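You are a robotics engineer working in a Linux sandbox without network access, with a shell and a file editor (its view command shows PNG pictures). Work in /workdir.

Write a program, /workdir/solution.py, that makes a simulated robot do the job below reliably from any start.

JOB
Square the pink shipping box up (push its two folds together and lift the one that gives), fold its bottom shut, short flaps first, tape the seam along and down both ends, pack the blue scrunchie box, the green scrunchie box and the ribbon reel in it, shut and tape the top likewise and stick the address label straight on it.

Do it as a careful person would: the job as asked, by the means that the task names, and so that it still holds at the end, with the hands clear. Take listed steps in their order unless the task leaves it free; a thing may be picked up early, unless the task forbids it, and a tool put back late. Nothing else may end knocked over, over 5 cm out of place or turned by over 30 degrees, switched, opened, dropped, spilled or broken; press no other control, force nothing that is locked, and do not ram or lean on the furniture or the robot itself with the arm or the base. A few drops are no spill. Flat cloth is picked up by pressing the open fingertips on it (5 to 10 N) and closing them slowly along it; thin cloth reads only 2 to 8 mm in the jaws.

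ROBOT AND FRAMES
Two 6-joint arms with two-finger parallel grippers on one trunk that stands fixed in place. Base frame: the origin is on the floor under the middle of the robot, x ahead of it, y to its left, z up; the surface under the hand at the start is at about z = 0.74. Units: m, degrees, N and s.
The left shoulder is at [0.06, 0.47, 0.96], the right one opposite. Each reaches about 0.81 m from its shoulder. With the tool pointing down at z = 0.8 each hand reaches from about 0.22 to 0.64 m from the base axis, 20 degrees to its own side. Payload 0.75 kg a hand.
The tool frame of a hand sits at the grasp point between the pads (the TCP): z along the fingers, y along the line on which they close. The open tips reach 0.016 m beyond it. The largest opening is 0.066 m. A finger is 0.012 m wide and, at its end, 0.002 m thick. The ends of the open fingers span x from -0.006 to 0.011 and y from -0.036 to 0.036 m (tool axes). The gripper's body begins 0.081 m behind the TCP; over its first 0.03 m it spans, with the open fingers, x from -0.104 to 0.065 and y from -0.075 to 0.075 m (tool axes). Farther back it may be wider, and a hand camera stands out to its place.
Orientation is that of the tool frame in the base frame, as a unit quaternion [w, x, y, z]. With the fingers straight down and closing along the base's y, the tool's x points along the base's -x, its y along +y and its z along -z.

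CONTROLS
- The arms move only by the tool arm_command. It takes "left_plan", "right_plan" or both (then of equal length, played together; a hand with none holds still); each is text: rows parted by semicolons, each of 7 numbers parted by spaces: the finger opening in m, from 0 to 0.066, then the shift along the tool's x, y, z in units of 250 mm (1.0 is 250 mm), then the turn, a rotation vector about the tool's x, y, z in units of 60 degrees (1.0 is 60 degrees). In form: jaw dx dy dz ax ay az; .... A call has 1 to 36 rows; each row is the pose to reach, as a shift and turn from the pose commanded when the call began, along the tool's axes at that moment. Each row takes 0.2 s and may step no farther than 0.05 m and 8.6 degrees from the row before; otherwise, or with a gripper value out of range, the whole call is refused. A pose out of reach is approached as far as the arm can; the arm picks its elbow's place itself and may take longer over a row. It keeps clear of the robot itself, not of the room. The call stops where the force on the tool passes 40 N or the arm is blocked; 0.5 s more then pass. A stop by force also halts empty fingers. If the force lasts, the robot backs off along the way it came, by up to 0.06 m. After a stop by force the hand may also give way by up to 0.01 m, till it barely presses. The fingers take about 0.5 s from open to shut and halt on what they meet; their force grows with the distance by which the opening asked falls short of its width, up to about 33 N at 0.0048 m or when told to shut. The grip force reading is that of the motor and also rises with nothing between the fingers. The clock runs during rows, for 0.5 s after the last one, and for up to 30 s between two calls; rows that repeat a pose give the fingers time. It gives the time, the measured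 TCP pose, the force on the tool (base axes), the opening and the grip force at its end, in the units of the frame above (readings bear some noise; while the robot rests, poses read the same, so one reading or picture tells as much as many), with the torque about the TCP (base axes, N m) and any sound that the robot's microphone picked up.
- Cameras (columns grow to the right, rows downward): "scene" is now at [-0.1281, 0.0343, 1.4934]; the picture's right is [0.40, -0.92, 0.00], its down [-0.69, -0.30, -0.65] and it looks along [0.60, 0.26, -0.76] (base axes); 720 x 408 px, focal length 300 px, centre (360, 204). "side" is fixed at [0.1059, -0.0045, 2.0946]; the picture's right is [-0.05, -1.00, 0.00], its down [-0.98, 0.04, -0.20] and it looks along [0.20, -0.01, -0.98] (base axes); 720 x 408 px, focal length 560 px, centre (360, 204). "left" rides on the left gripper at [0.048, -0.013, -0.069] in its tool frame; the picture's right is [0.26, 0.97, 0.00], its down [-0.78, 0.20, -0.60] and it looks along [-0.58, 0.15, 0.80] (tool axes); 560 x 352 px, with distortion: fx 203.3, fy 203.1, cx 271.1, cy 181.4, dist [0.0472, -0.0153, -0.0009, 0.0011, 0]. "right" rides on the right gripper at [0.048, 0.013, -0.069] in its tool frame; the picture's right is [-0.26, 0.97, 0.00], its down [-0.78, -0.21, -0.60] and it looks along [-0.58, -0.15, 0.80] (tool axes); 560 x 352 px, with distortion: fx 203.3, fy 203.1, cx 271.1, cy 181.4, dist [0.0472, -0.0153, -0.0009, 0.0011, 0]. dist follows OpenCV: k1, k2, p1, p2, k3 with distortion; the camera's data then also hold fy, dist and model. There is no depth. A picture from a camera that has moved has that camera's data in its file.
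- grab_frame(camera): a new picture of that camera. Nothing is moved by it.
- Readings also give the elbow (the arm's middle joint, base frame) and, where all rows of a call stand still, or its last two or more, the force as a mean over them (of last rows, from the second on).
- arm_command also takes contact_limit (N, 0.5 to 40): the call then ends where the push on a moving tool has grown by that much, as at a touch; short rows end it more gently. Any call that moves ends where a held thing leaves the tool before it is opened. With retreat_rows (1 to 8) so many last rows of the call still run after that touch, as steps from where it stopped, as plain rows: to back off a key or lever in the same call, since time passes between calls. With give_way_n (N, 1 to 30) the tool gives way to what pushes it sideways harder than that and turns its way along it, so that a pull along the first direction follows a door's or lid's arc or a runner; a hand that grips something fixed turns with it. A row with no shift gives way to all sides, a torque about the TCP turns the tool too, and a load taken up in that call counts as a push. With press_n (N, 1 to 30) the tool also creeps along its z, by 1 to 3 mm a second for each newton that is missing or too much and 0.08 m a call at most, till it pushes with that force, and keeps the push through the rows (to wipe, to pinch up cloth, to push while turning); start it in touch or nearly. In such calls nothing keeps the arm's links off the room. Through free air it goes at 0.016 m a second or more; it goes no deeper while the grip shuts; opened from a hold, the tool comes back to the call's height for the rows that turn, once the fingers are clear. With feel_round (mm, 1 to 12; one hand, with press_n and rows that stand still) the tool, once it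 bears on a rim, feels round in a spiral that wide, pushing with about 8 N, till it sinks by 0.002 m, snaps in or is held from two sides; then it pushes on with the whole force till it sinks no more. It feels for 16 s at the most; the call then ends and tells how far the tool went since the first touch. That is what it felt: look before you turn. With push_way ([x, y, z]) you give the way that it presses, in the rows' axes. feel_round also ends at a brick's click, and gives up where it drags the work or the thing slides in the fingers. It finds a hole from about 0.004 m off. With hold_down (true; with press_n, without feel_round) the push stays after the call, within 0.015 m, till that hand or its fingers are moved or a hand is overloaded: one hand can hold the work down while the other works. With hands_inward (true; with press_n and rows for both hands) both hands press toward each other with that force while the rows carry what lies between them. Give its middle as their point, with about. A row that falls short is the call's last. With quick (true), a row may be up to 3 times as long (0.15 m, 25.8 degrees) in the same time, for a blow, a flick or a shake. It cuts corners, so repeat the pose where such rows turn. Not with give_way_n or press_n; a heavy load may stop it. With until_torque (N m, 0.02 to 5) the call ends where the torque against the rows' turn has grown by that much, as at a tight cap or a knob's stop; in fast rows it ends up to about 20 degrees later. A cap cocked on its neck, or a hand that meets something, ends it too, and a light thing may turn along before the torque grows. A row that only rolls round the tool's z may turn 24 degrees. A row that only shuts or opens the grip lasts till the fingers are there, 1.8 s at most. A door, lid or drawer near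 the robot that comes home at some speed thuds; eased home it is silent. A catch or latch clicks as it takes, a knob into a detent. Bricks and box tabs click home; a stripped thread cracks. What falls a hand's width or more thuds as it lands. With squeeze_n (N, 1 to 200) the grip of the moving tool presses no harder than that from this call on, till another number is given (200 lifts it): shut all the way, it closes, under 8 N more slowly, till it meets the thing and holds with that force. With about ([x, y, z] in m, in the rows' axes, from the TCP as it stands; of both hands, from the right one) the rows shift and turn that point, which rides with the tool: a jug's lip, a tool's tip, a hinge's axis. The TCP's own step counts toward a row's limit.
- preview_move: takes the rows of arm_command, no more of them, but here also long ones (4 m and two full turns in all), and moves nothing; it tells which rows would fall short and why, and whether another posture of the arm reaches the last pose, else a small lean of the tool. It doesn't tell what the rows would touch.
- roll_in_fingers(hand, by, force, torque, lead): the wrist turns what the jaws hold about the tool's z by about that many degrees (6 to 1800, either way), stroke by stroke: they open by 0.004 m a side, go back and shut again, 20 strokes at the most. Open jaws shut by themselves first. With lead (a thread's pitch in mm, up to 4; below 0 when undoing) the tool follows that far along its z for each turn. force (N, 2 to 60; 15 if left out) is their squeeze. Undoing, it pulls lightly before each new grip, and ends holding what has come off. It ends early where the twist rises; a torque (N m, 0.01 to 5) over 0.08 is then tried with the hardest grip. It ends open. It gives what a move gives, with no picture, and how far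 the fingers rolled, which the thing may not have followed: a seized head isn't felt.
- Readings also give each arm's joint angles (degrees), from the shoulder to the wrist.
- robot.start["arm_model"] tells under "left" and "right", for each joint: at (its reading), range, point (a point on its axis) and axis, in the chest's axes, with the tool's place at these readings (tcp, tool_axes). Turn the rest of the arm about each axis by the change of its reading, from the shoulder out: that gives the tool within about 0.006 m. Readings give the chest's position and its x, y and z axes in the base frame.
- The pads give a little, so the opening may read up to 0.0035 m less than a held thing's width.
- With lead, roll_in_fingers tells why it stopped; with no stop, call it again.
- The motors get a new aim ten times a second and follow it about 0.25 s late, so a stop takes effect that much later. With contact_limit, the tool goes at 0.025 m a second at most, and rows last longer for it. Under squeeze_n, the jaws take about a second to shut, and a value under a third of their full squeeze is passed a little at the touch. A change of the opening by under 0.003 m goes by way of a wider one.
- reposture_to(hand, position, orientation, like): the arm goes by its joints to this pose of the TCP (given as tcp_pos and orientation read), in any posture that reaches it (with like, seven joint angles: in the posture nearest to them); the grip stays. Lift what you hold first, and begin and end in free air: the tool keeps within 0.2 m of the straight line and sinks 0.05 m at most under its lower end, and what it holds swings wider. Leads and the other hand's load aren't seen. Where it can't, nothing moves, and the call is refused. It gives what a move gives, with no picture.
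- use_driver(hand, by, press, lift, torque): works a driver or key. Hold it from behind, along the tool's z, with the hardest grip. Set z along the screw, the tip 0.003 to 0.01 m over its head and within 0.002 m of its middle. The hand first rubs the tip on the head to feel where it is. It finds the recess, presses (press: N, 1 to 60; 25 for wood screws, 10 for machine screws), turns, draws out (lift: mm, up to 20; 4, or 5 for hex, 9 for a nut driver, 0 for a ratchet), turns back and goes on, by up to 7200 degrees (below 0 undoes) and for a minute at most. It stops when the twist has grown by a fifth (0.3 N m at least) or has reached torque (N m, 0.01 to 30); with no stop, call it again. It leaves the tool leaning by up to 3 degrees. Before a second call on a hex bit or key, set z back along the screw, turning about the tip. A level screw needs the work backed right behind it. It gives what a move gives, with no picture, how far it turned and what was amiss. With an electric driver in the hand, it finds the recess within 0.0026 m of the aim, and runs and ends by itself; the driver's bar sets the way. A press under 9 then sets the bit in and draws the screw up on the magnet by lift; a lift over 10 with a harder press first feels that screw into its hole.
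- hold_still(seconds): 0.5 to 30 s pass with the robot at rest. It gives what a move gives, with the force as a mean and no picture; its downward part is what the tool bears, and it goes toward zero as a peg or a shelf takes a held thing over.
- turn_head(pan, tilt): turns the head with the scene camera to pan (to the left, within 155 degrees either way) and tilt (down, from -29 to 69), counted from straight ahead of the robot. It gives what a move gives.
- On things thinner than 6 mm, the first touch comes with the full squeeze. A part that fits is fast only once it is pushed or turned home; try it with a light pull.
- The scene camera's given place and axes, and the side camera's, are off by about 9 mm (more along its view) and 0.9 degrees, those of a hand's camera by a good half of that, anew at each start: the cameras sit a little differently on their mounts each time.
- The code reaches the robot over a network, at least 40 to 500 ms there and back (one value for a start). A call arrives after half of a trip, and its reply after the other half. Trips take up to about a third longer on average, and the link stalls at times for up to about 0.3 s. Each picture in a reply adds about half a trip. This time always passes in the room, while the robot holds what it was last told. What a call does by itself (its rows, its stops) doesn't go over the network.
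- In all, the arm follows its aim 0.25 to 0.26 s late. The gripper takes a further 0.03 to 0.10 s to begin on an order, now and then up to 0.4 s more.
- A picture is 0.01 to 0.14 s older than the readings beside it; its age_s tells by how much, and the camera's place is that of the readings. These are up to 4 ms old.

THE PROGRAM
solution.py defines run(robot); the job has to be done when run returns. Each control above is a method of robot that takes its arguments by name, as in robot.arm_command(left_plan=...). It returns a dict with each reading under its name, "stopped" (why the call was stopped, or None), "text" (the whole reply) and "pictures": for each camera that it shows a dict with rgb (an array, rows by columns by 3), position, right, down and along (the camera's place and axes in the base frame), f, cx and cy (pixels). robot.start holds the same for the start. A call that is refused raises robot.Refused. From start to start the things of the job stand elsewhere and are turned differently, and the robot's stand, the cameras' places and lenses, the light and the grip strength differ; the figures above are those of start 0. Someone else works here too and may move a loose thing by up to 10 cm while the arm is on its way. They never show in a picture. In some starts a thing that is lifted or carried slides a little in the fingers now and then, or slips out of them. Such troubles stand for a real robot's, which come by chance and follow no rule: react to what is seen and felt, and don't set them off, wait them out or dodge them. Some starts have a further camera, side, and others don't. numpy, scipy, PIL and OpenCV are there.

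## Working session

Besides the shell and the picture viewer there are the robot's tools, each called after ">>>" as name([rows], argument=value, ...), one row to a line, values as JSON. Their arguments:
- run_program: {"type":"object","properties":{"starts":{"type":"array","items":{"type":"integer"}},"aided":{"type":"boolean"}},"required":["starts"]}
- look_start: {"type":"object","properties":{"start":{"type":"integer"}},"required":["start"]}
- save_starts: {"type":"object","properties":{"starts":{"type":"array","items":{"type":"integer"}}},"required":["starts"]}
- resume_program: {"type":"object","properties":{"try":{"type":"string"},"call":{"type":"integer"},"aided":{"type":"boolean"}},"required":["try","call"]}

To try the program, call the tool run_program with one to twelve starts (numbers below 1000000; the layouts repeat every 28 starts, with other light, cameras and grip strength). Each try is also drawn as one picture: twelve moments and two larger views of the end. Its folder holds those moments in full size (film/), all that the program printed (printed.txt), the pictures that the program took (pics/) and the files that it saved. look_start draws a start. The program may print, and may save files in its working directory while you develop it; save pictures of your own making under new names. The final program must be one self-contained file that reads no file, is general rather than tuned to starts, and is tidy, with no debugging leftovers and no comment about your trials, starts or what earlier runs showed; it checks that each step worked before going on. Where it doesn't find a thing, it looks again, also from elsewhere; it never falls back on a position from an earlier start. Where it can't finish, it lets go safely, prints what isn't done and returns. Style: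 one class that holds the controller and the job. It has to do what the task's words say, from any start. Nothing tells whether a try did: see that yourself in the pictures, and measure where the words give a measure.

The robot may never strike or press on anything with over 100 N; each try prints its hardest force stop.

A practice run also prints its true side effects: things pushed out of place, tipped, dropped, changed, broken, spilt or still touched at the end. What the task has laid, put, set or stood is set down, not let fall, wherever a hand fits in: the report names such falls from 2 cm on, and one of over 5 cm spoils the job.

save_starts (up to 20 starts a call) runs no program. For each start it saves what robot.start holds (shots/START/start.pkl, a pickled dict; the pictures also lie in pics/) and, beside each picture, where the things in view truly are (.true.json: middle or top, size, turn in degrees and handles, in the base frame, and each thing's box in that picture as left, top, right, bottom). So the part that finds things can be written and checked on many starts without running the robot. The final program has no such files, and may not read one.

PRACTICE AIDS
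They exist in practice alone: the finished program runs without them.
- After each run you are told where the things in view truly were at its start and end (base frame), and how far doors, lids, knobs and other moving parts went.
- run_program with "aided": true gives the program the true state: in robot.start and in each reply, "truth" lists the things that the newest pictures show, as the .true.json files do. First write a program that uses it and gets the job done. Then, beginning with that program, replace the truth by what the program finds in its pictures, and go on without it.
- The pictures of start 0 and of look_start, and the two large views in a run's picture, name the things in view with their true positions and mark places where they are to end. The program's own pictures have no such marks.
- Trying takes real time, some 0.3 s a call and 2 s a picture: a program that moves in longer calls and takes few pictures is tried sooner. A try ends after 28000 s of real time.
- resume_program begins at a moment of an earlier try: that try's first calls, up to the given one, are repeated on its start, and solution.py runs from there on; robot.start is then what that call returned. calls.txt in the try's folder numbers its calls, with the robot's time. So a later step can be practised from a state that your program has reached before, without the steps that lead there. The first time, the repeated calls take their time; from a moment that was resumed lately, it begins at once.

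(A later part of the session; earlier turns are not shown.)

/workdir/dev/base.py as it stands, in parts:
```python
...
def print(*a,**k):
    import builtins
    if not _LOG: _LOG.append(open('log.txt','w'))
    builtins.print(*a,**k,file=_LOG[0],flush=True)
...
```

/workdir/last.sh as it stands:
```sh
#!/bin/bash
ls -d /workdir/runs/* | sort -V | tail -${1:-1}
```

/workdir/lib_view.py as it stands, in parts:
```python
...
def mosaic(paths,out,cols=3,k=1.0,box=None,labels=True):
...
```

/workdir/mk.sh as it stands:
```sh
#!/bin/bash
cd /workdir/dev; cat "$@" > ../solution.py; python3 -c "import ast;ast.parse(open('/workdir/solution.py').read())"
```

```bash
cd /workdir/dev; cat > p0_head.py <<'E'
"""Squares, tapes, packs and labels the pink shipping box."""
import re

import cv2
import numpy as np
from scipy.ndimage import map_coordinates
from scipy.optimize import least_squares
from scipy.spatial.transform import Rotation

HANDS = ("left", "right")
TABLE = 0.74
UP = np.array([0.0, 0.0, 1.0])
OPEN = 0.066

# Arms: six joints (waist, shoulder, elbow, forearm roll, wrist pitch, wrist roll), in degrees.
SHOULDER = {"left": np.array([0.06, 0.47, 0.96]), "right": np.array([0.06, -0.47, 0.96])}
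MIRROR = {"left": -1, "right": 1}
JOINT_LOW = np.array([-175.0, -104, 2, -175, -105, -175])
JOINT_HIGH = np.array([175.0, 70, 178, 175, 126, 175])
FLANGE = np.array([[0.0, 0, 1], [0, 1, 0], [-1, 0, 0]])
SAG = np.array([0, 0.2, 0.08, 0.55, 0.5, 0])  # degrees per N m
DRAG = np.array([0.2, 0.62, 0.55, 0.28, 0.34, 0.27])  # degrees by which a moving joint trails
DRAG_PER_LOAD = np.array([0, 0.08, 0, 0, 0, 0])


def vec(*parts):
    return np.array(parts, float)


def unit(v):
    v = np.asarray(v, float)
    return v / np.linalg.norm(v, axis=-1, keepdims=True)


def sin(deg):
    return np.sin(np.radians(deg))


def cos(deg):
    return np.cos(np.radians(deg))


def wrap(deg, period=360):
    return (deg + period / 2) % period - period / 2


def heading(deg):
    return vec(cos(deg), sin(deg), 0)


def bearing(v):
    return float(np.degrees(np.arctan2(v[1], v[0])))


def rx(deg):
    return np.array([[1, 0, 0], [0, cos(deg), -sin(deg)], [0, sin(deg), cos(deg)]])


def ry(deg):
    return np.array([[cos(deg), 0, sin(deg)], [0, 1, 0], [-sin(deg), 0, cos(deg)]])


def rz(deg):
    return np.array([[cos(deg), -sin(deg), 0], [sin(deg), cos(deg), 0], [0, 0, 1]])


def turned(rotvec):
    """Rotation matrix of a rotation vector in degrees."""
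    return cv2.Rodrigues(np.radians(np.asarray(rotvec, float)))[0]


def turn_of(matrix):
    """Rotation vector, in degrees, of a rotation matrix."""
    return Rotation.from_matrix(matrix).as_rotvec(degrees=True)


def tool(z, x=None, y=None):
    """Tool axes with the fingers along z and the x or the y axis as near as may be to the one given."""
    z = unit(z)
    if x is None:
        x = np.cross(y, z)
    x = unit(x - z * (z @ x))
    return np.column_stack([x, np.cross(z, x), z])


def blend(a, b, t):
    """The pose a fraction t of the way from pose a to pose b."""
    return a[0] + t * (b[0] - a[0]), a[1] @ turned(t * turn_of(a[1].T @ b[1]))


def links(hand, q):
    """Tool position and axes, elbow, wrist and joint axes of an arm."""
    side = MIRROR[hand]
    waist = rz(side * q[0])
    elbow = SHOULDER[hand] + waist @ ry(q[1]) @ vec(0.06, 0, 0.3)
    forearm = waist @ ry(q[1] + q[2] - 90)
    wrist = elbow + 0.3 * forearm[:, 0]
    pitched = forearm @ rx(side * q[3]) @ ry(q[4])
    axes = [side * UP, waist[:, 1], waist[:, 1], side * forearm[:, 0], pitched[:, 1], side * pitched[:, 0]]
    return wrist + 0.2 * pitched[:, 0], pitched @ rx(side * q[5]) @ FLANGE, elbow, wrist, np.array(axes)


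def forward(hand, q):
    return links(hand, q)[:2]


def inverse(hand, p, R, like=None):
    """Joint angles for a tool pose (the solution nearest to like), or None beyond the arm's reach."""
    side, upper, fore = MIRROR[hand], np.hypot(0.06, 0.3), 0.3
    w = p - 0.2 * R[:, 2] - SHOULDER[hand]
    d = np.linalg.norm(w)
    if not 0.05 < d < upper + fore - 2e-4:
        return None
    rise = np.degrees(np.arcsin(w[2] / d))
    q2 = 78.69 - rise - np.degrees(np.arccos((upper**2 + d * d - fore**2) / (2 * upper * d)))
    pitch = np.degrees(np.arccos((fore**2 + d * d - upper**2) / (2 * fore * d))) - rise
    m = (rz(bearing(w)) @ ry(pitch)).T @ R @ FLANGE.T
    q4, q6 = side * bearing((-m[2, 0], m[1, 0])), side * bearing((m[0, 2], m[0, 1]))
    q = vec(side * bearing(w), q2, pitch - q2 + 90, q4, np.degrees(np.arccos(np.clip(m[0, 0], -1, 1))), q6)
    if like is None:
        return q
    flipped = vec(*q[:3], wrap(q4 + 180), -q[4], wrap(q6 + 180))
    return min(q, flipped, key=lambda option: np.abs(option - like).sum())


def joint_loads(hand, q, carried=None):
    """Torque of gravity on each joint; carried is a held thing's mass and its middle in the tool frame."""
    p, R, elbow, wrist, axes = links(hand, q)
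    shoulder = SHOULDER[hand]
    masses = [(0.79, shoulder + 0.65 * (elbow - shoulder), 1), (0.73, elbow + 0.63 * (wrist - elbow), 2),
              (0.8, wrist + R @ vec(-0.005, 0, 0.08), 5)]
    if carried:
        masses.append((carried[0], p + R @ carried[1], 5))
    pivots = np.array([shoulder, shoulder, elbow, wrist, wrist, wrist])
    loads = np.zeros(6)
    for mass, middle, last in masses:
        arm = middle - pivots
        loads[:last + 1] += (9.81 * mass * (arm[:, 0] * axes[:, 1] - arm[:, 1] * axes[:, 0]))[:last + 1]
    return loads


class Failed(Exception):
    """A step did not work and cannot be mended."""


E
cat > p2_ctl.py <<'E'
class Packer:
    def __init__(self, robot):
        self.robot = robot
        self.last = robot.start
        self.offset = {h: np.zeros(6) for h in HANDS}  # true joint angles less the readings
        self.trim = {h: np.zeros((2, 6)) for h in HANDS}  # learnt lag of each joint, going down and up
        self.way = {h: np.zeros(6) for h in HANDS}  # which way each joint last went, -1 to 1
        self.carried = {h: None for h in HANDS}
        self.jaw = {h: OPEN for h in HANDS}
        self.joints = {h: self.read_joints(h) for h in HANDS}  # true angles aimed at
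        self.sent = {h: self.read_pose(h) for h in HANDS}  # the pose that the robot was told
        self.setup()

    # ------------------------------------------------------------------ arm control

    def read_joints(self, hand):
        return np.delete(np.array(self.last[hand + "_joint angles"], float), 2)

    def read_pose(self, hand):
        w, x, y, z = self.last[hand + "_orientation"]
        return vec(*self.last[hand + "_tcp_pos"]), Rotation.from_quat([x, y, z, w]).as_matrix()

    def here(self, hand):
        """Where the tool truly is."""
        q = self.read_joints(hand)
        p, R = forward(hand, q + self.offset[hand])
        return p + self.read_pose(hand)[0] - forward(hand, q)[0], R

    def aim(self, hand):
        return forward(hand, self.joints[hand])

    def short(self, hand):
        """How far the tool lies off its aim: what it touches pushes it this way."""
        return self.here(hand)[0] - self.aim(hand)[0]

    def width(self, hand):
        return self.last[hand + "_gripper_width"]

    def command_for(self, hand, q, way):
        """The pose to ask for so that the soft joints come to the true angles q."""
        loads = joint_loads(hand, q, self.carried[hand])
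        down, up = self.trim[hand]
        lag = SAG * loads - way * (DRAG + DRAG_PER_LOAD * np.abs(loads)) + (up + down + way * (up - down)) / 2
        asked = q - self.offset[hand] - lag
        asked[2] = max(asked[2], 14.0)
        return forward(hand, asked)

    def reach(self, hand, p, R, like=None):
        q = inverse(hand, p, R, like)
        if q is None or np.any(q - self.offset[hand] < JOINT_LOW) or np.any(q - self.offset[hand] > JOINT_HIGH):
            raise Failed(f"the {hand} hand cannot reach {np.round(p, 3)}")
        return q

    def play(self, tracks, **options):
        """Runs tracks (hand: list of true joint angles and opening) together. False if the robot stopped."""
        count = max(len(track) for track in tracks.values())
        state = {h: (self.sent[h], self.joints[h], self.way[h], self.jaw[h]) for h in tracks}
        rows = []
        for k in range(count):
            goal, parts = {}, 1
            for hand, track in tracks.items():
                q, jaw = track[min(k, len(track) - 1)]
                pose, before, way, _ = state[hand]
                way = np.clip(way + 6 * (q - before) / DRAG, -1, 1)
                goal[hand] = (self.command_for(hand, q, way), q, way, jaw)
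                parts = max(parts, np.linalg.norm(goal[hand][0][0] - pose[0]) / 0.048,
                            np.linalg.norm(turn_of(pose[1].T @ goal[hand][0][1])) / 8.4)
            parts = int(np.ceil(parts))
            for i in range(1, parts + 1):
                rows.append({h: (blend(state[h][0], goal[h][0], i / parts), *goal[h][1:]) for h in tracks})
            state = goal
        calls = int(np.ceil(len(rows) / 36))
        for k in range(calls):
            if not self.send(rows[k * len(rows) // calls:(k + 1) * len(rows) // calls], options):
                return False
        return True

    def send(self, rows, options):
        plans, begun = {}, dict(self.sent)
        for hand in rows[0]:
            p0, R0 = self.sent[hand]
            numbers = [(jaw, *(R0.T @ (p - p0) / 0.25), *(turn_of(R0.T @ R) / 60))
                       for (p, R), _, _, jaw in (row[hand] for row in rows)]
            plans[hand + "_plan"] = "; ".join(" ".join(f"{x:.5f}" for x in row) for row in numbers)
        self.last = self.robot.arm_command(**plans, **options)
        for hand in rows[0]:
            self.sent[hand], self.joints[hand], self.way[hand], self.jaw[hand] = rows[-1][hand]
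        self.trace(rows[0])
        if not self.last["stopped"]:
            return True
        for hand in rows[0]:
            self.sent[hand] = self.read_pose(hand)
            self.joints[hand] = self.read_joints(hand) + self.offset[hand]
            self.way[hand] = np.zeros(6)
        return False

    def lines(self, ways, speed, turn):
        """Tracks for straight lines through (position, axes, opening); None or left out means unchanged."""
        now = {h: (*self.aim(h), self.jaw[h]) for h in ways}
        q = {h: self.joints[h] for h in ways}
        tracks = {h: [] for h in ways}
        for k in range(max(len(way) for way in ways.values())):
            goal, steps = {}, 1
            for hand, way in ways.items():
                given = (*(way[k] if k < len(way) else ()), None, None, None)
                goal[hand] = tuple(old if new is None else new for old, new in zip(now[hand], given))
                steps = max(steps, np.linalg.norm(goal[hand][0] - now[hand][0]) / (0.2 * speed),
                            np.linalg.norm(turn_of(now[hand][1].T @ goal[hand][1])) / (0.2 * turn))
            steps = int(np.ceil(steps - 1e-6))
            for hand in ways:
                for i in range(1, steps + 1):
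                    q[hand] = self.reach(hand, *blend(now[hand], goal[hand], i / steps), q[hand])
                    tracks[hand].append((q[hand], goal[hand][2]))
            now = goal
        return tracks

    def go(self, left=None, right=None, speed=0.15, turn=36, **options):
        ways = {h: w if isinstance(w, list) else [w] for h, w in zip(HANDS, (left, right)) if w}
        return self.play(self.lines(ways, speed, turn), **options)

    def move(self, hand, p=None, R=None, jaw=None, **options):
        return self.go(**{hand: (p, R, jaw)}, **options)

    def shift(self, hand, by, **options):
        return self.move(hand, self.aim(hand)[0] + by, **options)

    def grip(self, hand, jaw, **options):
        return self.play({hand: [(self.joints[hand], jaw)] * 2}, **options)

    def learn(self, *hands):
        """After a move through free air: takes what each joint still lags into its trim."""
        for hand in hands:
            error = np.clip(self.read_joints(hand) + self.offset[hand] - self.joints[hand], -0.6, 0.6)
            self.trim[hand][0] += 0.6 * error * (self.way[hand] < -0.9)
            self.trim[hand][1] += 0.6 * error * (self.way[hand] > 0.9)

    def jump(self, hand, p, R):
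        """Goes to a pose by the joints, which also makes the commanded pose known."""
        q = self.reach(hand, p, R)
        way = np.sign(q - self.joints[hand])
        pose = self.command_for(hand, q, way)
        x, y, z, w = Rotation.from_matrix(pose[1]).as_quat()
        self.last = self.robot.reposture_to(hand=hand, position=pose[0].tolist(),
                                            orientation=[float(v) for v in (w, x, y, z)],
                                            like=np.insert(q - self.offset[hand], 2, 0).tolist())
        self.sent[hand], self.joints[hand], self.way[hand] = pose, q, way
        self.trace([hand])

E
cat > dbg.py <<'E'

import pickle, time, os, builtins
_LOG=[]
def log(*a):
    if not _LOG: _LOG.append(open('log.txt','w'))
    builtins.print(*a,file=_LOG[0],flush=True)
def f3(v): return '['+' '.join('%.3f'%x for x in v)+']'
def f1(v): return '['+' '.join('%.1f'%x for x in v)+']'
def f0(v): return '['+' '.join('%.0f'%x for x in v)+']'
DOWN=np.diag([-1.,1,-1])
class Counted:
    def __init__(s,r,n=0): s._r=r; s.n=n; s.start=r.start; s.Refused=r.Refused; s.truth=r.start.get('truth')
    def __getattr__(s,k):
        f=getattr(s._r,k)
        def g(**kw):
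            s.n+=1; o=f(**kw)
            if 'truth' in o and o.get('pictures'): s.truth=o['truth']
            return o
        return g
class Dev(Packer):
    def setup(s):
        if hasattr(Packer,'setup'): Packer.setup(s)
    def trace(s,hs):
        r=s.last
        for h in hs:
            p,R=s.aim(h); p2,R2=s.here(h)
            log('#%d t%.0f'%(s.robot.n,r['t']),h[0],f3(p),'e',f1((p2-p)*1e3),f1(turn_of(R2@R.T)),'F',f0(r[h+'_wrist_force']),'w%.1f'%(1e3*r[h+'_gripper_width']),'q',f0(s.read_joints(h)))
        extra=[l for l in r['text'].split('\n') if not l.startswith(('t:','left_','right_','chest','head','left joints','right joints','truth','stops so far'))]
        if extra: log('   >>',' | '.join(extra)[:300])
    def snap(s,*cams):
        for c in cams: r=s.robot.grab_frame(camera=c)
        return r['pictures'][c]
    def T(s,name):
        l=[t for t in s.robot.truth or [] if t['name']==name]; return l[0] if l else None
    def info(s,tag='',cam='side'):
        if cam: s.snap(cam)
        o=[]
        for t in s.robot.truth or []:
            n=t['name']
            if n=='pink shipping box': o.append('BOX %s yaw %s tilt %s'%(f3(t['centre']),t['yaw'],t['tilt']))
            elif n.startswith('pink') and 'now' in t: o.append('%s=%.0f'%(n.split()[3][0].upper()+n.split()[4][0],t['now']))
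            elif 'tape' in n: o.append('%s %s yaw %s tilt %s'%(n,t.get('centre'),t.get('yaw'),t.get('tilt')))
        log('   ',tag,' '.join(sorted(o,key=lambda x:(len(x)<12,x[1],x))))
    def save(s,name):
        log('== checkpoint',name,'call',s.robot.n)
        pickle.dump((s.robot.n,{k:v for k,v in s.__dict__.items() if k not in('robot','last')}),open('ck_%s.pkl'%name,'wb'))
def begin(robot,ck=None):
    s=Dev(Counted(robot))
    if ck:
        n,d=pickle.load(open('/workdir/runs/%s/ck_%s.pkl'%ck,'rb')); s.robot.n=n; s.__dict__.update(d)
    return s
E
cat > e3.py <<'E'
def run(robot):
    s=begin(robot)
    s.offset={'left':vec(-0.96,-0.69,0.72,1.71,-0.2,0.3),'right':vec(-1.51,-0.27,-0.1,2.56,1.24,-1.05)}
    b=s.T('pink shipping box')
    e=heading(b['yaw']); n=np.cross(UP,e); m=vec(*b['centre'][:2],TABLE)
    A=m-0.105*e; C=m+0.255*e
    lean=lambda d,a: tool(d*sin(a)-UP*cos(a),x=-d)
    RL=lean(e,12); RR=lean(-e,12)
    tip=vec(-0.002,0,0.016)
    pl=A-0.015*e-RL@tip; pr=C+0.015*e-RR@tip
    s.jump('left',pl+0.12*UP,RL); s.jump('right',pr+0.12*UP,RR)
    s.go(left=(pl+0.03*UP,RL,0.05),right=(pr+0.03*UP,RR,0.05)); s.learn(*HANDS)
    s.go(left=(pl+0.012*UP,),right=(pr+0.012*UP,)); s.learn(*HANDS)
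    for z in(0.006,0.002,-0.002): s.go(left=(pl+z*UP,),right=(pr+z*UP,))
    zl=s.here('left')[0][2]-pl[2]; zr=s.here('right')[0][2]-pr[2]; log(zl,zr)
    pl=pl+(zl+0.002)*UP; pr=pr+(zr+0.002)*UP
    s.go(left=(pl,),right=(pr,))
    s.go(left=(pl+0.012*e,),right=(pr-0.012*e,),speed=0.03); s.snap('left','right'); s.save('a')
    for k in range(1,7):
        ok=s.go(left=(pl+(0.012+0.004*k)*e,),right=(pr-(0.012+0.004*k)*e,),speed=0.03); s.info()
        if not ok: break
    s.snap('left','right')
E
../mk.sh p0_head.py p2_ctl.py dbg.py e3.py
```

```text
(no output)
```

>>> run_program(starts=[3], aided=true)

```text
start 3: the program ran to its end; ended at 23 s after 25 calls; force stops 0; side effects: order box is still touched; order box left is still touched; order box back is still touched; picture: runs/008_start3/film.png
truly, at the start (base frame, m): pink shipping box middle [0.402, 0.024, 0.742], turned -85.0 degrees; scrunchie box middle [0.341, 0.204, 0.757], turned -80.0 degrees; pink shipping box inside top [0.36, 0.02, 0.818], turned -85.0 degrees; scrunchie box middle [0.426, 0.267, 0.757], turned -85.0 degrees; ribbon reel middle [0.524, 0.184, 0.753], turned -153.0 degrees; address label middle [0.596, 0.204, 0.816], turned -77.0 degrees; pink shipping box left bottom flap middle [0.317, 0.047, 0.748], turned to 0.0 degrees (shut 90.0, open 0.0); pink shipping box front bottom flap middle [0.316, 0.017, 0.742], turned to 0.0 degrees (shut 90.0, open 0.0); pink shipping box back bottom flap middle [0.328, -0.133, 0.751], turned to 0.0 degrees (shut 90.0, open 0.0); pink shipping box left wall middle [0.399, 0.054, 0.748], turned to 2.0 degrees (shut 90.0, open 0.0); pink shipping box back wall middle [0.414, -0.126, 0.751], turned to 178.0 degrees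 (shut 90.0, open 0.0); pink shipping box left top flap middle [0.481, 0.06, 0.748], turned to 0.0 degrees (shut 90.0, open 0.0); pink shipping box front top flap middle [0.488, 0.031, 0.742], turned to 0.0 degrees (shut 90.0, open 0.0); pink shipping box back top flap middle [0.5, -0.119, 0.751], turned to 0.0 degrees (shut 90.0, open 0.0); label feeder middle [0.647, 0.216, 0.777], turned -77.0 degrees; yellow rag middle [0.543, 0.608, 0.863], its own corners [[0.454, 0.68, 0.863], [0.472, 0.523, 0.863], [0.628, 0.538, 0.866], [0.611, 0.694, 0.863]], 100% lying open
truly, at the end (base frame, m): pink shipping box middle [0.409, 0.024, 0.742], turned -85.0 degrees; scrunchie box middle [0.338, 0.217, 0.757], turned -80.0 degrees; pink shipping box inside top [0.367, 0.02, 0.818], turned -85.0 degrees; scrunchie box middle [0.426, 0.267, 0.757], turned -85.0 degrees; ribbon reel middle [0.524, 0.184, 0.753], turned -153.0 degrees; address label middle [0.596, 0.204, 0.816], turned -77.0 degrees; pink shipping box left wall middle [0.406, 0.054, 0.748], turned to 2.0 degrees (shut 90.0, open 0.0); pink shipping box right wall middle [0.423, -0.156, 0.744], turned to 2.0 degrees (shut 90.0, open 0.0); pink shipping box back wall middle [0.421, -0.126, 0.751], turned to 178.0 degrees (shut 90.0, open 0.0); pink shipping box left top flap middle [0.488, 0.061, 0.748], turned to 0.0 degrees (shut 90.0, open 0.0); pink shipping box right top flap middle [0.506, -0.149, 0.744], turned to -0.0 degrees (shut 90.0, open 0.0); pink shipping box left bottom flap middle [0.324, 0.047, 0.748], turned to 0.0 degrees (shut 90.0, open 0.0); pink shipping box right bottom flap middle [0.341, -0.162, 0.744], turned to -0.0 degrees (shut 90.0, open 0.0); pink shipping box front top flap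 middle [0.495, 0.031, 0.742], turned to 0.1 degrees (shut 90.0, open 0.0); pink shipping box back top flap middle [0.507, -0.119, 0.751], turned to 0.0 degrees (shut 90.0, open 0.0); pink shipping box front bottom flap middle [0.323, 0.017, 0.742], turned to 0.0 degrees (shut 90.0, open 0.0)
truly, parts that move: pink shipping box left bottom flap turns from 90 (shut) to 0 (open) degrees: 0 at the start, 0 to 0 on the way, 0 at the end; pink shipping box front bottom flap turns from 90 (shut) to 0 (open) degrees: 0 at the start, 0 to 0 on the way, 0 at the end; pink shipping box back bottom flap turns from 90 (shut) to 0 (open) degrees: 0 at the start, 0 to 0 on the way, 0 at the end; pink shipping box left wall turns from 90 (shut) to 0 (open) degrees: 2 at the start, 2 to 2 on the way, 2 at the end; pink shipping box back wall turns from 90 (shut) to 0 (open) degrees: 178 at the start, 178 to 178 on the way, 178 at the end; pink shipping box left top flap turns from 90 (shut) to 0 (open) degrees: 0 at the start, 0 to 0 on the way, 0 at the end; pink shipping box front top flap turns from 90 (shut) to 0 (open) degrees: 0 at the start, 0 to 0.1 on the way, 0.1 at the end; pink shipping box back top flap turns from 90 (shut) to 0 (open) degrees: 0 at the start, 0 to 0 on the way, 0 at the end
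```

```bash
cd /workdir; d=$(./last.sh); cut -c1-150 $d/log.txt; python3 -c "
from lib_view import *
L=sorted(glob.glob('$d/pics/*left.png'))[1:];R=sorted(glob.glob('$d/pics/*right.png'))[1:]
mosaic(L+R,'tmp/a.png',2,2,(130,60,430,220))"
```

```text
#1 t2 l [0.391 0.149 0.875] e [-1.1 0.2 -0.9] [-0.0 0.4 0.0] F [2 -2 4] w66.0 q [41 23 96 9 53 -51]
#2 t5 r [0.426 -0.250 0.875] e [-0.0 0.3 0.3] [0.2 -0.1 -0.1] F [11 7 -3] w66.0 q [27 19 102 11 54 -76]
#3 t6 l [0.391 0.149 0.785] e [-2.5 0.1 -0.8] [-0.0 0.0 -0.0] F [2 -2 5] w50.1 q [42 32 100 12 40 -54]
#3 t6 r [0.426 -0.250 0.785] e [-0.7 -0.9 -0.5] [0.2 0.2 -0.3] F [3 2 4] w50.1 q [27 29 106 15 41 -81]
#4 t7 l [0.391 0.149 0.767] e [-3.3 0.1 -1.4] [0.1 0.2 -0.1] F [1 0 3] w50.1 q [42 35 100 12 37 -55]
#4 t7 r [0.426 -0.250 0.767] e [0.3 -1.4 -0.3] [0.0 -0.2 -0.3] F [4 2 4] w50.1 q [27 32 106 15 38 -82]
#5 t8 l [0.391 0.149 0.761] e [-3.9 1.4 -1.1] [0.4 0.5 -0.2] F [-5 4 6] w49.9 q [42 36 100 12 37 -56]
#5 t8 r [0.426 -0.250 0.761] e [-1.8 -2.4 -1.2] [-0.3 0.3 0.1] F [-0 -0 4] w50.1 q [27 33 106 15 38 -82]
#6 t9 l [0.391 0.149 0.757] e [-3.5 1.4 2.7] [0.3 0.4 -0.2] F [-8 7 11] w49.5 q [42 36 100 12 37 -56]
#6 t9 r [0.426 -0.250 0.757] e [-1.4 -2.1 1.9] [-0.3 0.2 0.1] F [-3 -4 11] w49.5 q [27 33 106 15 37 -82]
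#7 t10 l [0.391 0.149 0.753] e [-2.9 1.6 6.6] [0.2 0.5 0.1] F [-13 12 20] w48.9 q [42 36 100 13 37 -56]
#7 t10 r [0.426 -0.250 0.753] e [-1.0 -2.1 5.7] [-0.3 0.1 0.1] F [-10 -8 17] w49.1 q [27 33 106 15 37 -82]
0.004578460652424066 0.003715947565010147
#8 t11 l [0.391 0.149 0.762] e [-1.9 2.5 -0.8] [0.5 0.4 -0.0] F [-1 -0 -6] w50.1 q [42 36 100 12 37 -55]
#8 t11 r [0.426 -0.250 0.761] e [-2.8 -1.2 -1.1] [-0.5 0.4 -0.0] F [3 -1 -7] w50.1 q [27 33 106 15 38 -82]
#9 t13 l [0.392 0.137 0.762] e [1.7 1.2 0.1] [0.1 -0.1 -0.1] F [-8 8 3] w50.1 q [42 37 97 12 38 -54]
#9 t13 r [0.425 -0.238 0.761] e [-1.6 -0.6 0.2] [-0.2 -0.1 0.1] F [-8 -5 4] w50.1 q [29 33 105 15 38 -80]
== checkpoint a call 11
#12 t15 l [0.392 0.133 0.762] e [1.8 3.2 0.1] [0.4 0.1 -0.1] F [-9 11 4] w50.1 q [43 37 97 11 39 -53]
#12 t15 r [0.425 -0.234 0.761] e [0.1 -2.4 -0.7] [-0.3 -0.1 0.3] F [-10 -9 4] w50.1 q [29 34 105 15 38 -80]
     BOX [0.402 0.025 0.742] yaw -85.0 tilt 0 Bb=0 Lb=0 Rb=-0 Bt=0 Ft=0 Lt=0 Rt=-0 Bw=178 Lw=2 Rw=2
#14 t16 l [0.393 0.129 0.762] e [2.5 6.9 -0.9] [0.8 0.3 -0.0] F [-10 15 8] w50.1 q [43 38 96 11 39 -53]
#14 t16 r [0.424 -0.230 0.761] e [1.4 -5.9 -0.2] [-0.5 0.1 0.5] F [-11 -13 6] w50.1 q [29 34 104 14 38 -80]
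     BOX [0.403 0.025 0.742] yaw -85.0 tilt 0 Bb=0 Lb=0 Rb=-0 Bt=0 Ft=0 Lt=0 Rt=-0 Bw=178 Lw=2 Rw=2
#16 t18 l [0.393 0.125 0.762] e [3.8 10.3 -0.8] [1.1 0.3 -0.1] F [-12 20 9] w50.1 q [43 38 95 10 40 -53]
#16 t18 r [0.424 -0.226 0.761] e [2.7 -10.5 -0.2] [-0.7 0.1 0.5] F [-11 -16 7] w50.1 q [29 34 104 14 38 -79]
     BOX [0.404 0.025 0.742] yaw -85.0 tilt 0 Fb=0 Lb=0 Rb=-0 Bt=0 Ft=0 Lt=0 Rt=-0 Bw=178 Lw=2 Rw=2
#18 t19 l [0.394 0.121 0.762] e [4.5 14.0 -0.9] [1.3 0.4 0.1] F [-12 24 12] w50.1 q [43 38 95 10 40 -52]
#18 t19 r [0.424 -0.222 0.761] e [4.6 -14.5 -0.3] [-1.1 0.1 0.6] F [-13 -21 9] w50.1 q [29 34 103 13 39 -79]
     BOX [0.406 0.025 0.742] yaw -85.0 tilt 0 Fb=0 Lb=0 Rb=-0 Bt=0 Ft=0 Lt=0 Rt=-0 Bw=178 Lw=2 Rw=2
#20 t20 l [0.394 0.117 0.762] e [5.9 17.5 -1.1] [1.7 0.5 -0.1] F [-14 28 13] w50.1 q [43 38 94 10 41 -52]
#20 t20 r [0.423 -0.218 0.761] e [5.8 -19.0 -0.2] [-1.2 0.1 0.3] F [-11 -24 11] w50.1 q [29 34 103 13 39 -78]
     BOX [0.407 0.024 0.742] yaw -85.0 tilt 0 Fb=0 Lb=0 Rb=-0 Bt=0 Ft=0 Lt=0 Rt=-0 Bw=178 Lw=2 Rw=2
#22 t22 l [0.394 0.113 0.762] e [7.2 21.2 -1.0] [2.0 0.6 -0.0] F [-16 33 16] w50.1 q [42 39 94 9 41 -52]
#22 t22 r [0.423 -0.214 0.761] e [7.6 -23.1 -0.3] [-1.6 0.1 0.3] F [-12 -28 12] w50.1 q [29 34 103 12 39 -78]
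     BOX [0.408 0.024 0.742] yaw -85.0 tilt 0 Fb=0 Lb=0 Rb=-0 Bt=0 Ft=0 Lt=0 Rt=-0 Bw=178 Lw=2 Rw=2
```

View /workdir/tmp/a.png

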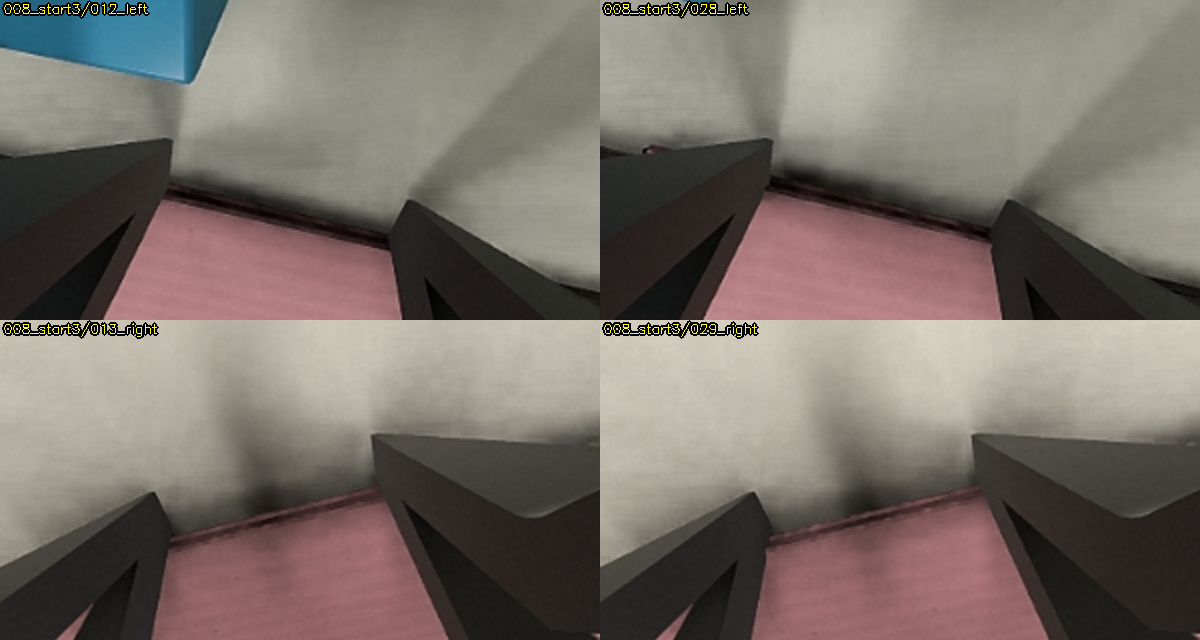

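```bash
cd /workdir/dev
sed -i "s/o.append('%s=%.0f'%(n.split()\[3\]\[0\].upper()+n.split()\[4\]\[0\],t\['now'\]))/o.append('%s=%g'%(n.split()[3][0].upper()+n.split()[4][0],t['now']+0.0)) if abs(t['now'])>0.15 and n[-9:] not in('back wall','ight wall') else None/" dbg.py
cat > e3.py <<'E'
def run(robot):
    s=begin(robot,('008_start3','a'))
    e=heading(-85); n=np.cross(UP,e)
    lean=lambda d,a: tool(d*sin(a)-UP*cos(a),x=-d)
    tip=vec(-0.002,0,0.016)
    L=s.aim('left')[0]+s.aim('left')[1]@tip+0.002*e; R=s.aim('right')[0]+s.aim('right')[1]@tip-0.002*e
    L[2]=TABLE+0.002; R[2]=TABLE+0.002   # touch level, as read
    def pose(al,ar,zl,zr,push,**k):
        RL,RR=lean(e,al),lean(-e,ar)
        return s.go(left=(L+zl*UP+push*e-RL@tip,RL),right=(R+zr*UP-push*e-RR@tip,RR),**{'speed':0.04,**k})
    pose(12,12,0.007,0.007,0.015); s.info('push')
    pose(12,12,0.007,0.025,0.02); s.info('liftR')
    pose(12,12,0.007,0.007,0.02); pose(12,12,0.025,0.007,0.02); s.info('liftL')
    pose(12,12,0.025,0.025,0.025); s.info('both')
    pose(12,12,0.005,0.005,0.01); pose(12,12,0.005,0.005,-0.006)
    for al,ar,zl,zr in((25,35,0.005,0.009),(25,35,0.006,0.011),(25,35,0.0045,0.007)):
        pose(al,ar,zl,zr,-0.006); pose(al,ar,zl,zr,0.003); s.snap('left','right'); pose(al,ar,zl+0.002,zr+0.002,0.012); s.info('groove')
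        pose(al,ar,zl+0.004,zr+0.004,0.022); s.info('groove')
        w=s.T('pink shipping box left wall')
        if w and w['now']>3: break
        pose(al,ar,zl,zr,-0.006)
    s.snap('scene')
E
../mk.sh p0_head.py p2_ctl.py dbg.py e3.py
```

```text
(no output)
```

>>> resume_program(try="008_start3", call=11, aided=true)

```text
start 3: the program ran to its end; ended at 51 s after 39 calls; force stops 0; side effects: none; picture: runs/009_start3/film.png
truly, at the start (base frame, m): pink shipping box middle [0.402, 0.024, 0.742], turned -85.0 degrees; scrunchie box middle [0.341, 0.204, 0.757], turned -80.0 degrees; pink shipping box inside top [0.36, 0.02, 0.818], turned -85.0 degrees; scrunchie box middle [0.426, 0.267, 0.757], turned -85.0 degrees; ribbon reel middle [0.524, 0.184, 0.753], turned -153.0 degrees; address label middle [0.596, 0.204, 0.816], turned -77.0 degrees; pink shipping box left bottom flap middle [0.317, 0.047, 0.748], turned to 0.0 degrees (shut 90.0, open 0.0); pink shipping box front bottom flap middle [0.316, 0.017, 0.742], turned to 0.0 degrees (shut 90.0, open 0.0); pink shipping box back bottom flap middle [0.328, -0.133, 0.751], turned to 0.0 degrees (shut 90.0, open 0.0); pink shipping box left wall middle [0.399, 0.054, 0.748], turned to 2.0 degrees (shut 90.0, open 0.0); pink shipping box back wall middle [0.414, -0.126, 0.751], turned to 178.0 degrees (shut 90.0, open 0.0); pink shipping box left top flap middle [0.481, 0.06, 0.748], turned to 0.0 degrees (shut 90.0, open 0.0); pink shipping box front top flap middle [0.488, 0.031, 0.742], turned to 0.0 degrees (shut 90.0, open 0.0); pink shipping box back top flap middle [0.5, -0.119, 0.751], turned to 0.0 degrees (shut 90.0, open 0.0); label feeder middle [0.647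, 0.216, 0.777], turned -77.0 degrees; yellow rag middle [0.543, 0.608, 0.863], its own corners [[0.454, 0.68, 0.863], [0.472, 0.523, 0.863], [0.628, 0.538, 0.866], [0.611, 0.694, 0.863]], 100% lying open
truly, at the end (base frame, m): pink shipping box middle [0.407, 0.025, 0.742], turned -85.0 degrees; scrunchie box middle [0.338, 0.217, 0.757], turned -80.0 degrees; pink shipping box inside top [0.365, 0.022, 0.818], turned -85.0 degrees; scrunchie box middle [0.426, 0.267, 0.757], turned -85.0 degrees; ribbon reel middle [0.524, 0.184, 0.753], turned -153.0 degrees; address label middle [0.596, 0.204, 0.816], turned -77.0 degrees; pink shipping box left wall middle [0.404, 0.055, 0.748], turned to 2.0 degrees (shut 90.0, open 0.0); pink shipping box right wall middle [0.422, -0.155, 0.744], turned to 2.0 degrees (shut 90.0, open 0.0); pink shipping box left bottom flap middle [0.322, 0.048, 0.748], turned to 0.0 degrees (shut 90.0, open 0.0); pink shipping box right bottom flap middle [0.339, -0.161, 0.744], turned to 0.0 degrees (shut 90.0, open 0.0); pink shipping box back wall middle [0.419, -0.124, 0.751], turned to 178.0 degrees (shut 90.0, open 0.0); pink shipping box left top flap middle [0.486, 0.062, 0.748], turned to -0.2 degrees (shut 90.0, open 0.0); pink shipping box right top flap middle [0.504, -0.148, 0.745], turned to 0.4 degrees (shut 90.0, open 0.0); pink shipping box front bottom flap middle [0.321, 0.018, 0.742], turned to 0.1 degrees (shut 90.0, open 0.0); pink shipping box back bottom flap middle [0.333, -0.131, 0.751], turned to 0.0 degrees (shut 90.0, open 0.0); pink shipping box front top flap middle [0.493, 0.032, 0.742], turned to 0.5 degrees (shut 90.0, open 0.0)
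truly, parts that move: pink shipping box left bottom flap turns from 90 (shut) to 0 (open) degrees: 0 at the start, 0 to 0 on the way, 0 at the end; pink shipping box front bottom flap turns from 90 (shut) to 0 (open) degrees: 0 at the start, 0 to 0.1 on the way, 0.1 at the end; pink shipping box back bottom flap turns from 90 (shut) to 0 (open) degrees: 0 at the start, 0 to 0 on the way, 0 at the end; pink shipping box left wall turns from 90 (shut) to 0 (open) degrees: 2 at the start, 2 to 2.1 on the way, 2 at the end; pink shipping box back wall turns from 90 (shut) to 0 (open) degrees: 178 at the start, 177.9 to 178 on the way, 178 at the end; pink shipping box left top flap turns from 90 (shut) to 0 (open) degrees: 0 at the start, -0.3 to 0 on the way, -0.2 at the end; pink shipping box front top flap turns from 90 (shut) to 0 (open) degrees: 0 at the start, 0 to 0.5 on the way, 0.5 at the end; pink shipping box back top flap turns from 90 (shut) to 0 (open) degrees: 0 at the start, -0.1 to 0 on the way, -0.1 at the end
```

```bash
cd /workdir; d=$(./last.sh); echo $d; cut -c1-100 $d/log.txt | sed 's/w[0-9.]* q.*//'
```

```text
/workdir/runs/009_start3
#12 t15 l [0.394 0.120 0.764] e [4.7 14.9 -3.3] [1.6 0.6 -0.2] F [-13 23 8] 
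#12 t15 r [0.423 -0.221 0.764] e [4.6 -15.4 -2.9] [-1.2 -0.0 0.3] F [-9 -19 5] 
    push BOX [0.406 0.024 0.742] yaw -85.0 tilt 0 Lw=2
#14 t17 l [0.394 0.115 0.764] e [6.9 18.7 -3.1] [2.0 0.6 -0.3] F [-13 28 9] 
#14 t17 r [0.423 -0.216 0.782] e [6.9 -20.7 -3.6] [-1.7 0.2 0.1] F [-0 -19 -6] 
    liftR BOX [0.408 0.023 0.747] yaw -86.0 tilt 3 Ft=0.2 Lw=2
#16 t19 l [0.394 0.115 0.764] e [7.5 18.5 -3.0] [2.0 0.5 -0.1] F [-11 27 9] 
#16 t19 r [0.423 -0.216 0.764] e [8.3 -21.5 -2.9] [-1.8 -0.3 0.2] F [5 -18 6] 
#17 t20 l [0.394 0.115 0.782] e [7.4 19.8 -10.3] [2.4 0.6 -0.2] F [7 12 -7] 
#17 t20 r [0.423 -0.216 0.764] e [7.4 -20.2 -4.0] [-1.6 -0.2 0.3] F [3 -19 4] 
    liftL BOX [0.409 0.025 0.749] yaw -86.0 tilt 2 Ft=0.2 Rt=0.2 Lw=2
#19 t22 l [0.394 0.110 0.782] e [7.4 24.6 -10.5] [2.8 0.6 -0.4] F [-10 29 2] 
#19 t22 r [0.423 -0.211 0.782] e [6.7 -25.0 -6.3] [-2.0 0.3 -0.1] F [1 -22 -7] 
    both BOX [0.408 0.024 0.753] yaw -86.0 tilt 1 Ft=0.2 Rt=0.2 Lw=2
#21 t24 l [0.393 0.125 0.762] e [5.4 9.8 -1.4] [1.2 0.4 -0.2] F [2 9 15] 
#21 t24 r [0.424 -0.226 0.762] e [3.9 -10.7 -0.5] [-0.9 -0.2 0.2] F [4 -7 8] 
#22 t25 l [0.392 0.141 0.762] e [2.3 -1.5 2.2] [-0.0 -0.1 -0.3] F [9 -8 -5] 
#22 t25 r [0.425 -0.242 0.762] e [0.9 1.2 1.5] [-0.0 -0.2 0.4] F [10 6 -5] 
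#23 t27 l [0.391 0.144 0.761] e [2.0 -0.8 2.0] [0.2 -0.0 -0.4] F [8 -6 -6] 
#23 t27 r [0.426 -0.248 0.763] e [-0.3 0.7 0.3] [-0.4 -0.2 0.7] F [2 2 2] 
#24 t28 l [0.392 0.135 0.761] e [1.5 4.6 0.2] [0.3 -0.2 -0.1] F [-8 10 5] 
#24 t28 r [0.425 -0.239 0.763] e [1.4 -2.6 -0.7] [0.1 0.2 0.0] F [-8 -7 4] 
#27 t30 l [0.393 0.126 0.763] e [4.8 11.9 -1.6] [0.8 -0.3 -0.3] F [-9 20 9] 
#27 t30 r [0.424 -0.230 0.765] e [5.0 -12.2 -2.8] [-0.7 -0.2 -0.2] F [-5 -16 0] 
    groove BOX [0.408 0.025 0.742] yaw -86.0 tilt 0 Ft=0.5 Lt=-0.2 Rt=0.2 Lw=2.1
#29 t32 l [0.394 0.116 0.765] e [8.0 20.4 -3.9] [1.5 -0.1 -0.4] F [-14 32 14] 
#29 t32 r [0.423 -0.220 0.767] e [9.8 -23.0 -5.1] [-1.2 -1.0 -0.5] F [-3 -25 -1] 
    groove BOX [0.411 0.023 0.742] yaw -86.0 tilt 0 Ft=0.5 Lt=-0.2 Rt=0.2 Lw=2.1
#31 t34 l [0.391 0.144 0.761] e [1.7 -1.3 3.6] [-0.0 -0.1 -0.4] F [8 -6 -6] 
#31 t34 r [0.426 -0.248 0.763] e [-0.4 1.4 0.1] [0.1 0.0 0.4] F [9 3 -7] 
#32 t35 l [0.391 0.144 0.762] e [1.0 -0.5 3.3] [-0.1 -0.2 -0.4] F [9 -6 -5] 
#32 t35 r [0.426 -0.248 0.765] e [-1.0 1.1 0.7] [0.1 -0.1 0.6] F [8 3 -8] 
#33 t36 l [0.392 0.135 0.762] e [2.3 3.5 1.7] [0.2 -0.1 0.3] F [-9 10 7] 
#33 t36 r [0.425 -0.239 0.765] e [1.1 -1.8 0.7] [-0.1 -0.1 -0.3] F [-9 -7 6] 
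#36 t38 l [0.393 0.126 0.764] e [4.9 11.2 -0.2] [0.7 -0.0 -0.0] F [-12 20 10] 
#36 t38 r [0.424 -0.230 0.767] e [5.0 -11.4 -0.8] [-0.5 0.0 -1.1] F [-2 -14 4] 
    groove BOX [0.407 0.025 0.742] yaw -85.0 tilt 0 Ft=0.5 Lt=-0.2 Rt=0.4 Lw=2
#38 t40 l [0.394 0.116 0.766] e [7.7 18.7 -1.4] [1.1 0.0 0.2] F [-14 28 14] 
#38 t40 r [0.423 -0.220 0.769] e [8.2 -20.8 -2.4] [-1.1 -0.6 -0.7] F [-4 -22 0] 
    groove BOX [0.410 0.025 0.742] yaw -85.0 tilt 0 Ft=0.5 Lt=-0.2 Rt=0.4 Lw=2
#40 t42 l [0.391 0.144 0.762] e [0.6 -1.9 2.5] [-0.3 -0.3 0.0] F [8 -6 -5] 
#40 t42 r [0.426 -0.248 0.765] e [-0.7 -0.1 1.1] [-0.0 -0.3 0.8] F [8 4 -8] 
#41 t43 l [0.391 0.144 0.760] e [-0.4 0.0 0.6] [-0.0 -0.0 -0.1] F [-5 1 4] 
#41 t43 r [0.426 -0.248 0.761] e [-1.2 -0.8 -0.2] [-0.2 0.1 0.3] F [-11 -5 9] 
#42 t44 l [0.392 0.135 0.760] e [3.2 4.6 0.8] [0.3 -0.1 0.2] F [-7 11 7] 
#42 t44 r [0.425 -0.239 0.761] e [1.8 -2.5 -0.4] [-0.0 -0.0 -0.1] F [-9 -8 5] 
#45 t46 l [0.393 0.126 0.762] e [6.3 12.1 -1.4] [0.9 -0.1 -0.1] F [-12 22 11] 
#45 t46 r [0.424 -0.230 0.763] e [6.2 -12.0 -2.1] [-0.6 -0.2 -0.5] F [-4 -15 1] 
    groove BOX [0.410 0.025 0.742] yaw -85.0 tilt 0 Ft=0.5 Lt=-0.2 Rt=0.4 Lw=2
#47 t48 l [0.394 0.116 0.764] e [8.6 21.2 -3.5] [1.6 0.0 -0.5] F [-15 33 14] 
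#47 t48 r [0.423 -0.220 0.765] e [9.8 -22.3 -4.0] [-1.2 -0.5 -1.2] F [-1 -24 1] 
    groove BOX [0.412 0.024 0.742] yaw -86.0 tilt 0 Ft=0.5 Lt=-0.2 Rt=0.4 Lw=2
#49 t50 l [0.391 0.144 0.760] e [2.1 -1.8 2.4] [-0.4 -0.1 -0.3] F [8 -7 -6] 
#49 t50 r [0.426 -0.248 0.761] e [-2.1 2.0 0.7] [-0.0 -0.1 0.7] F [8 4 -7] 
```

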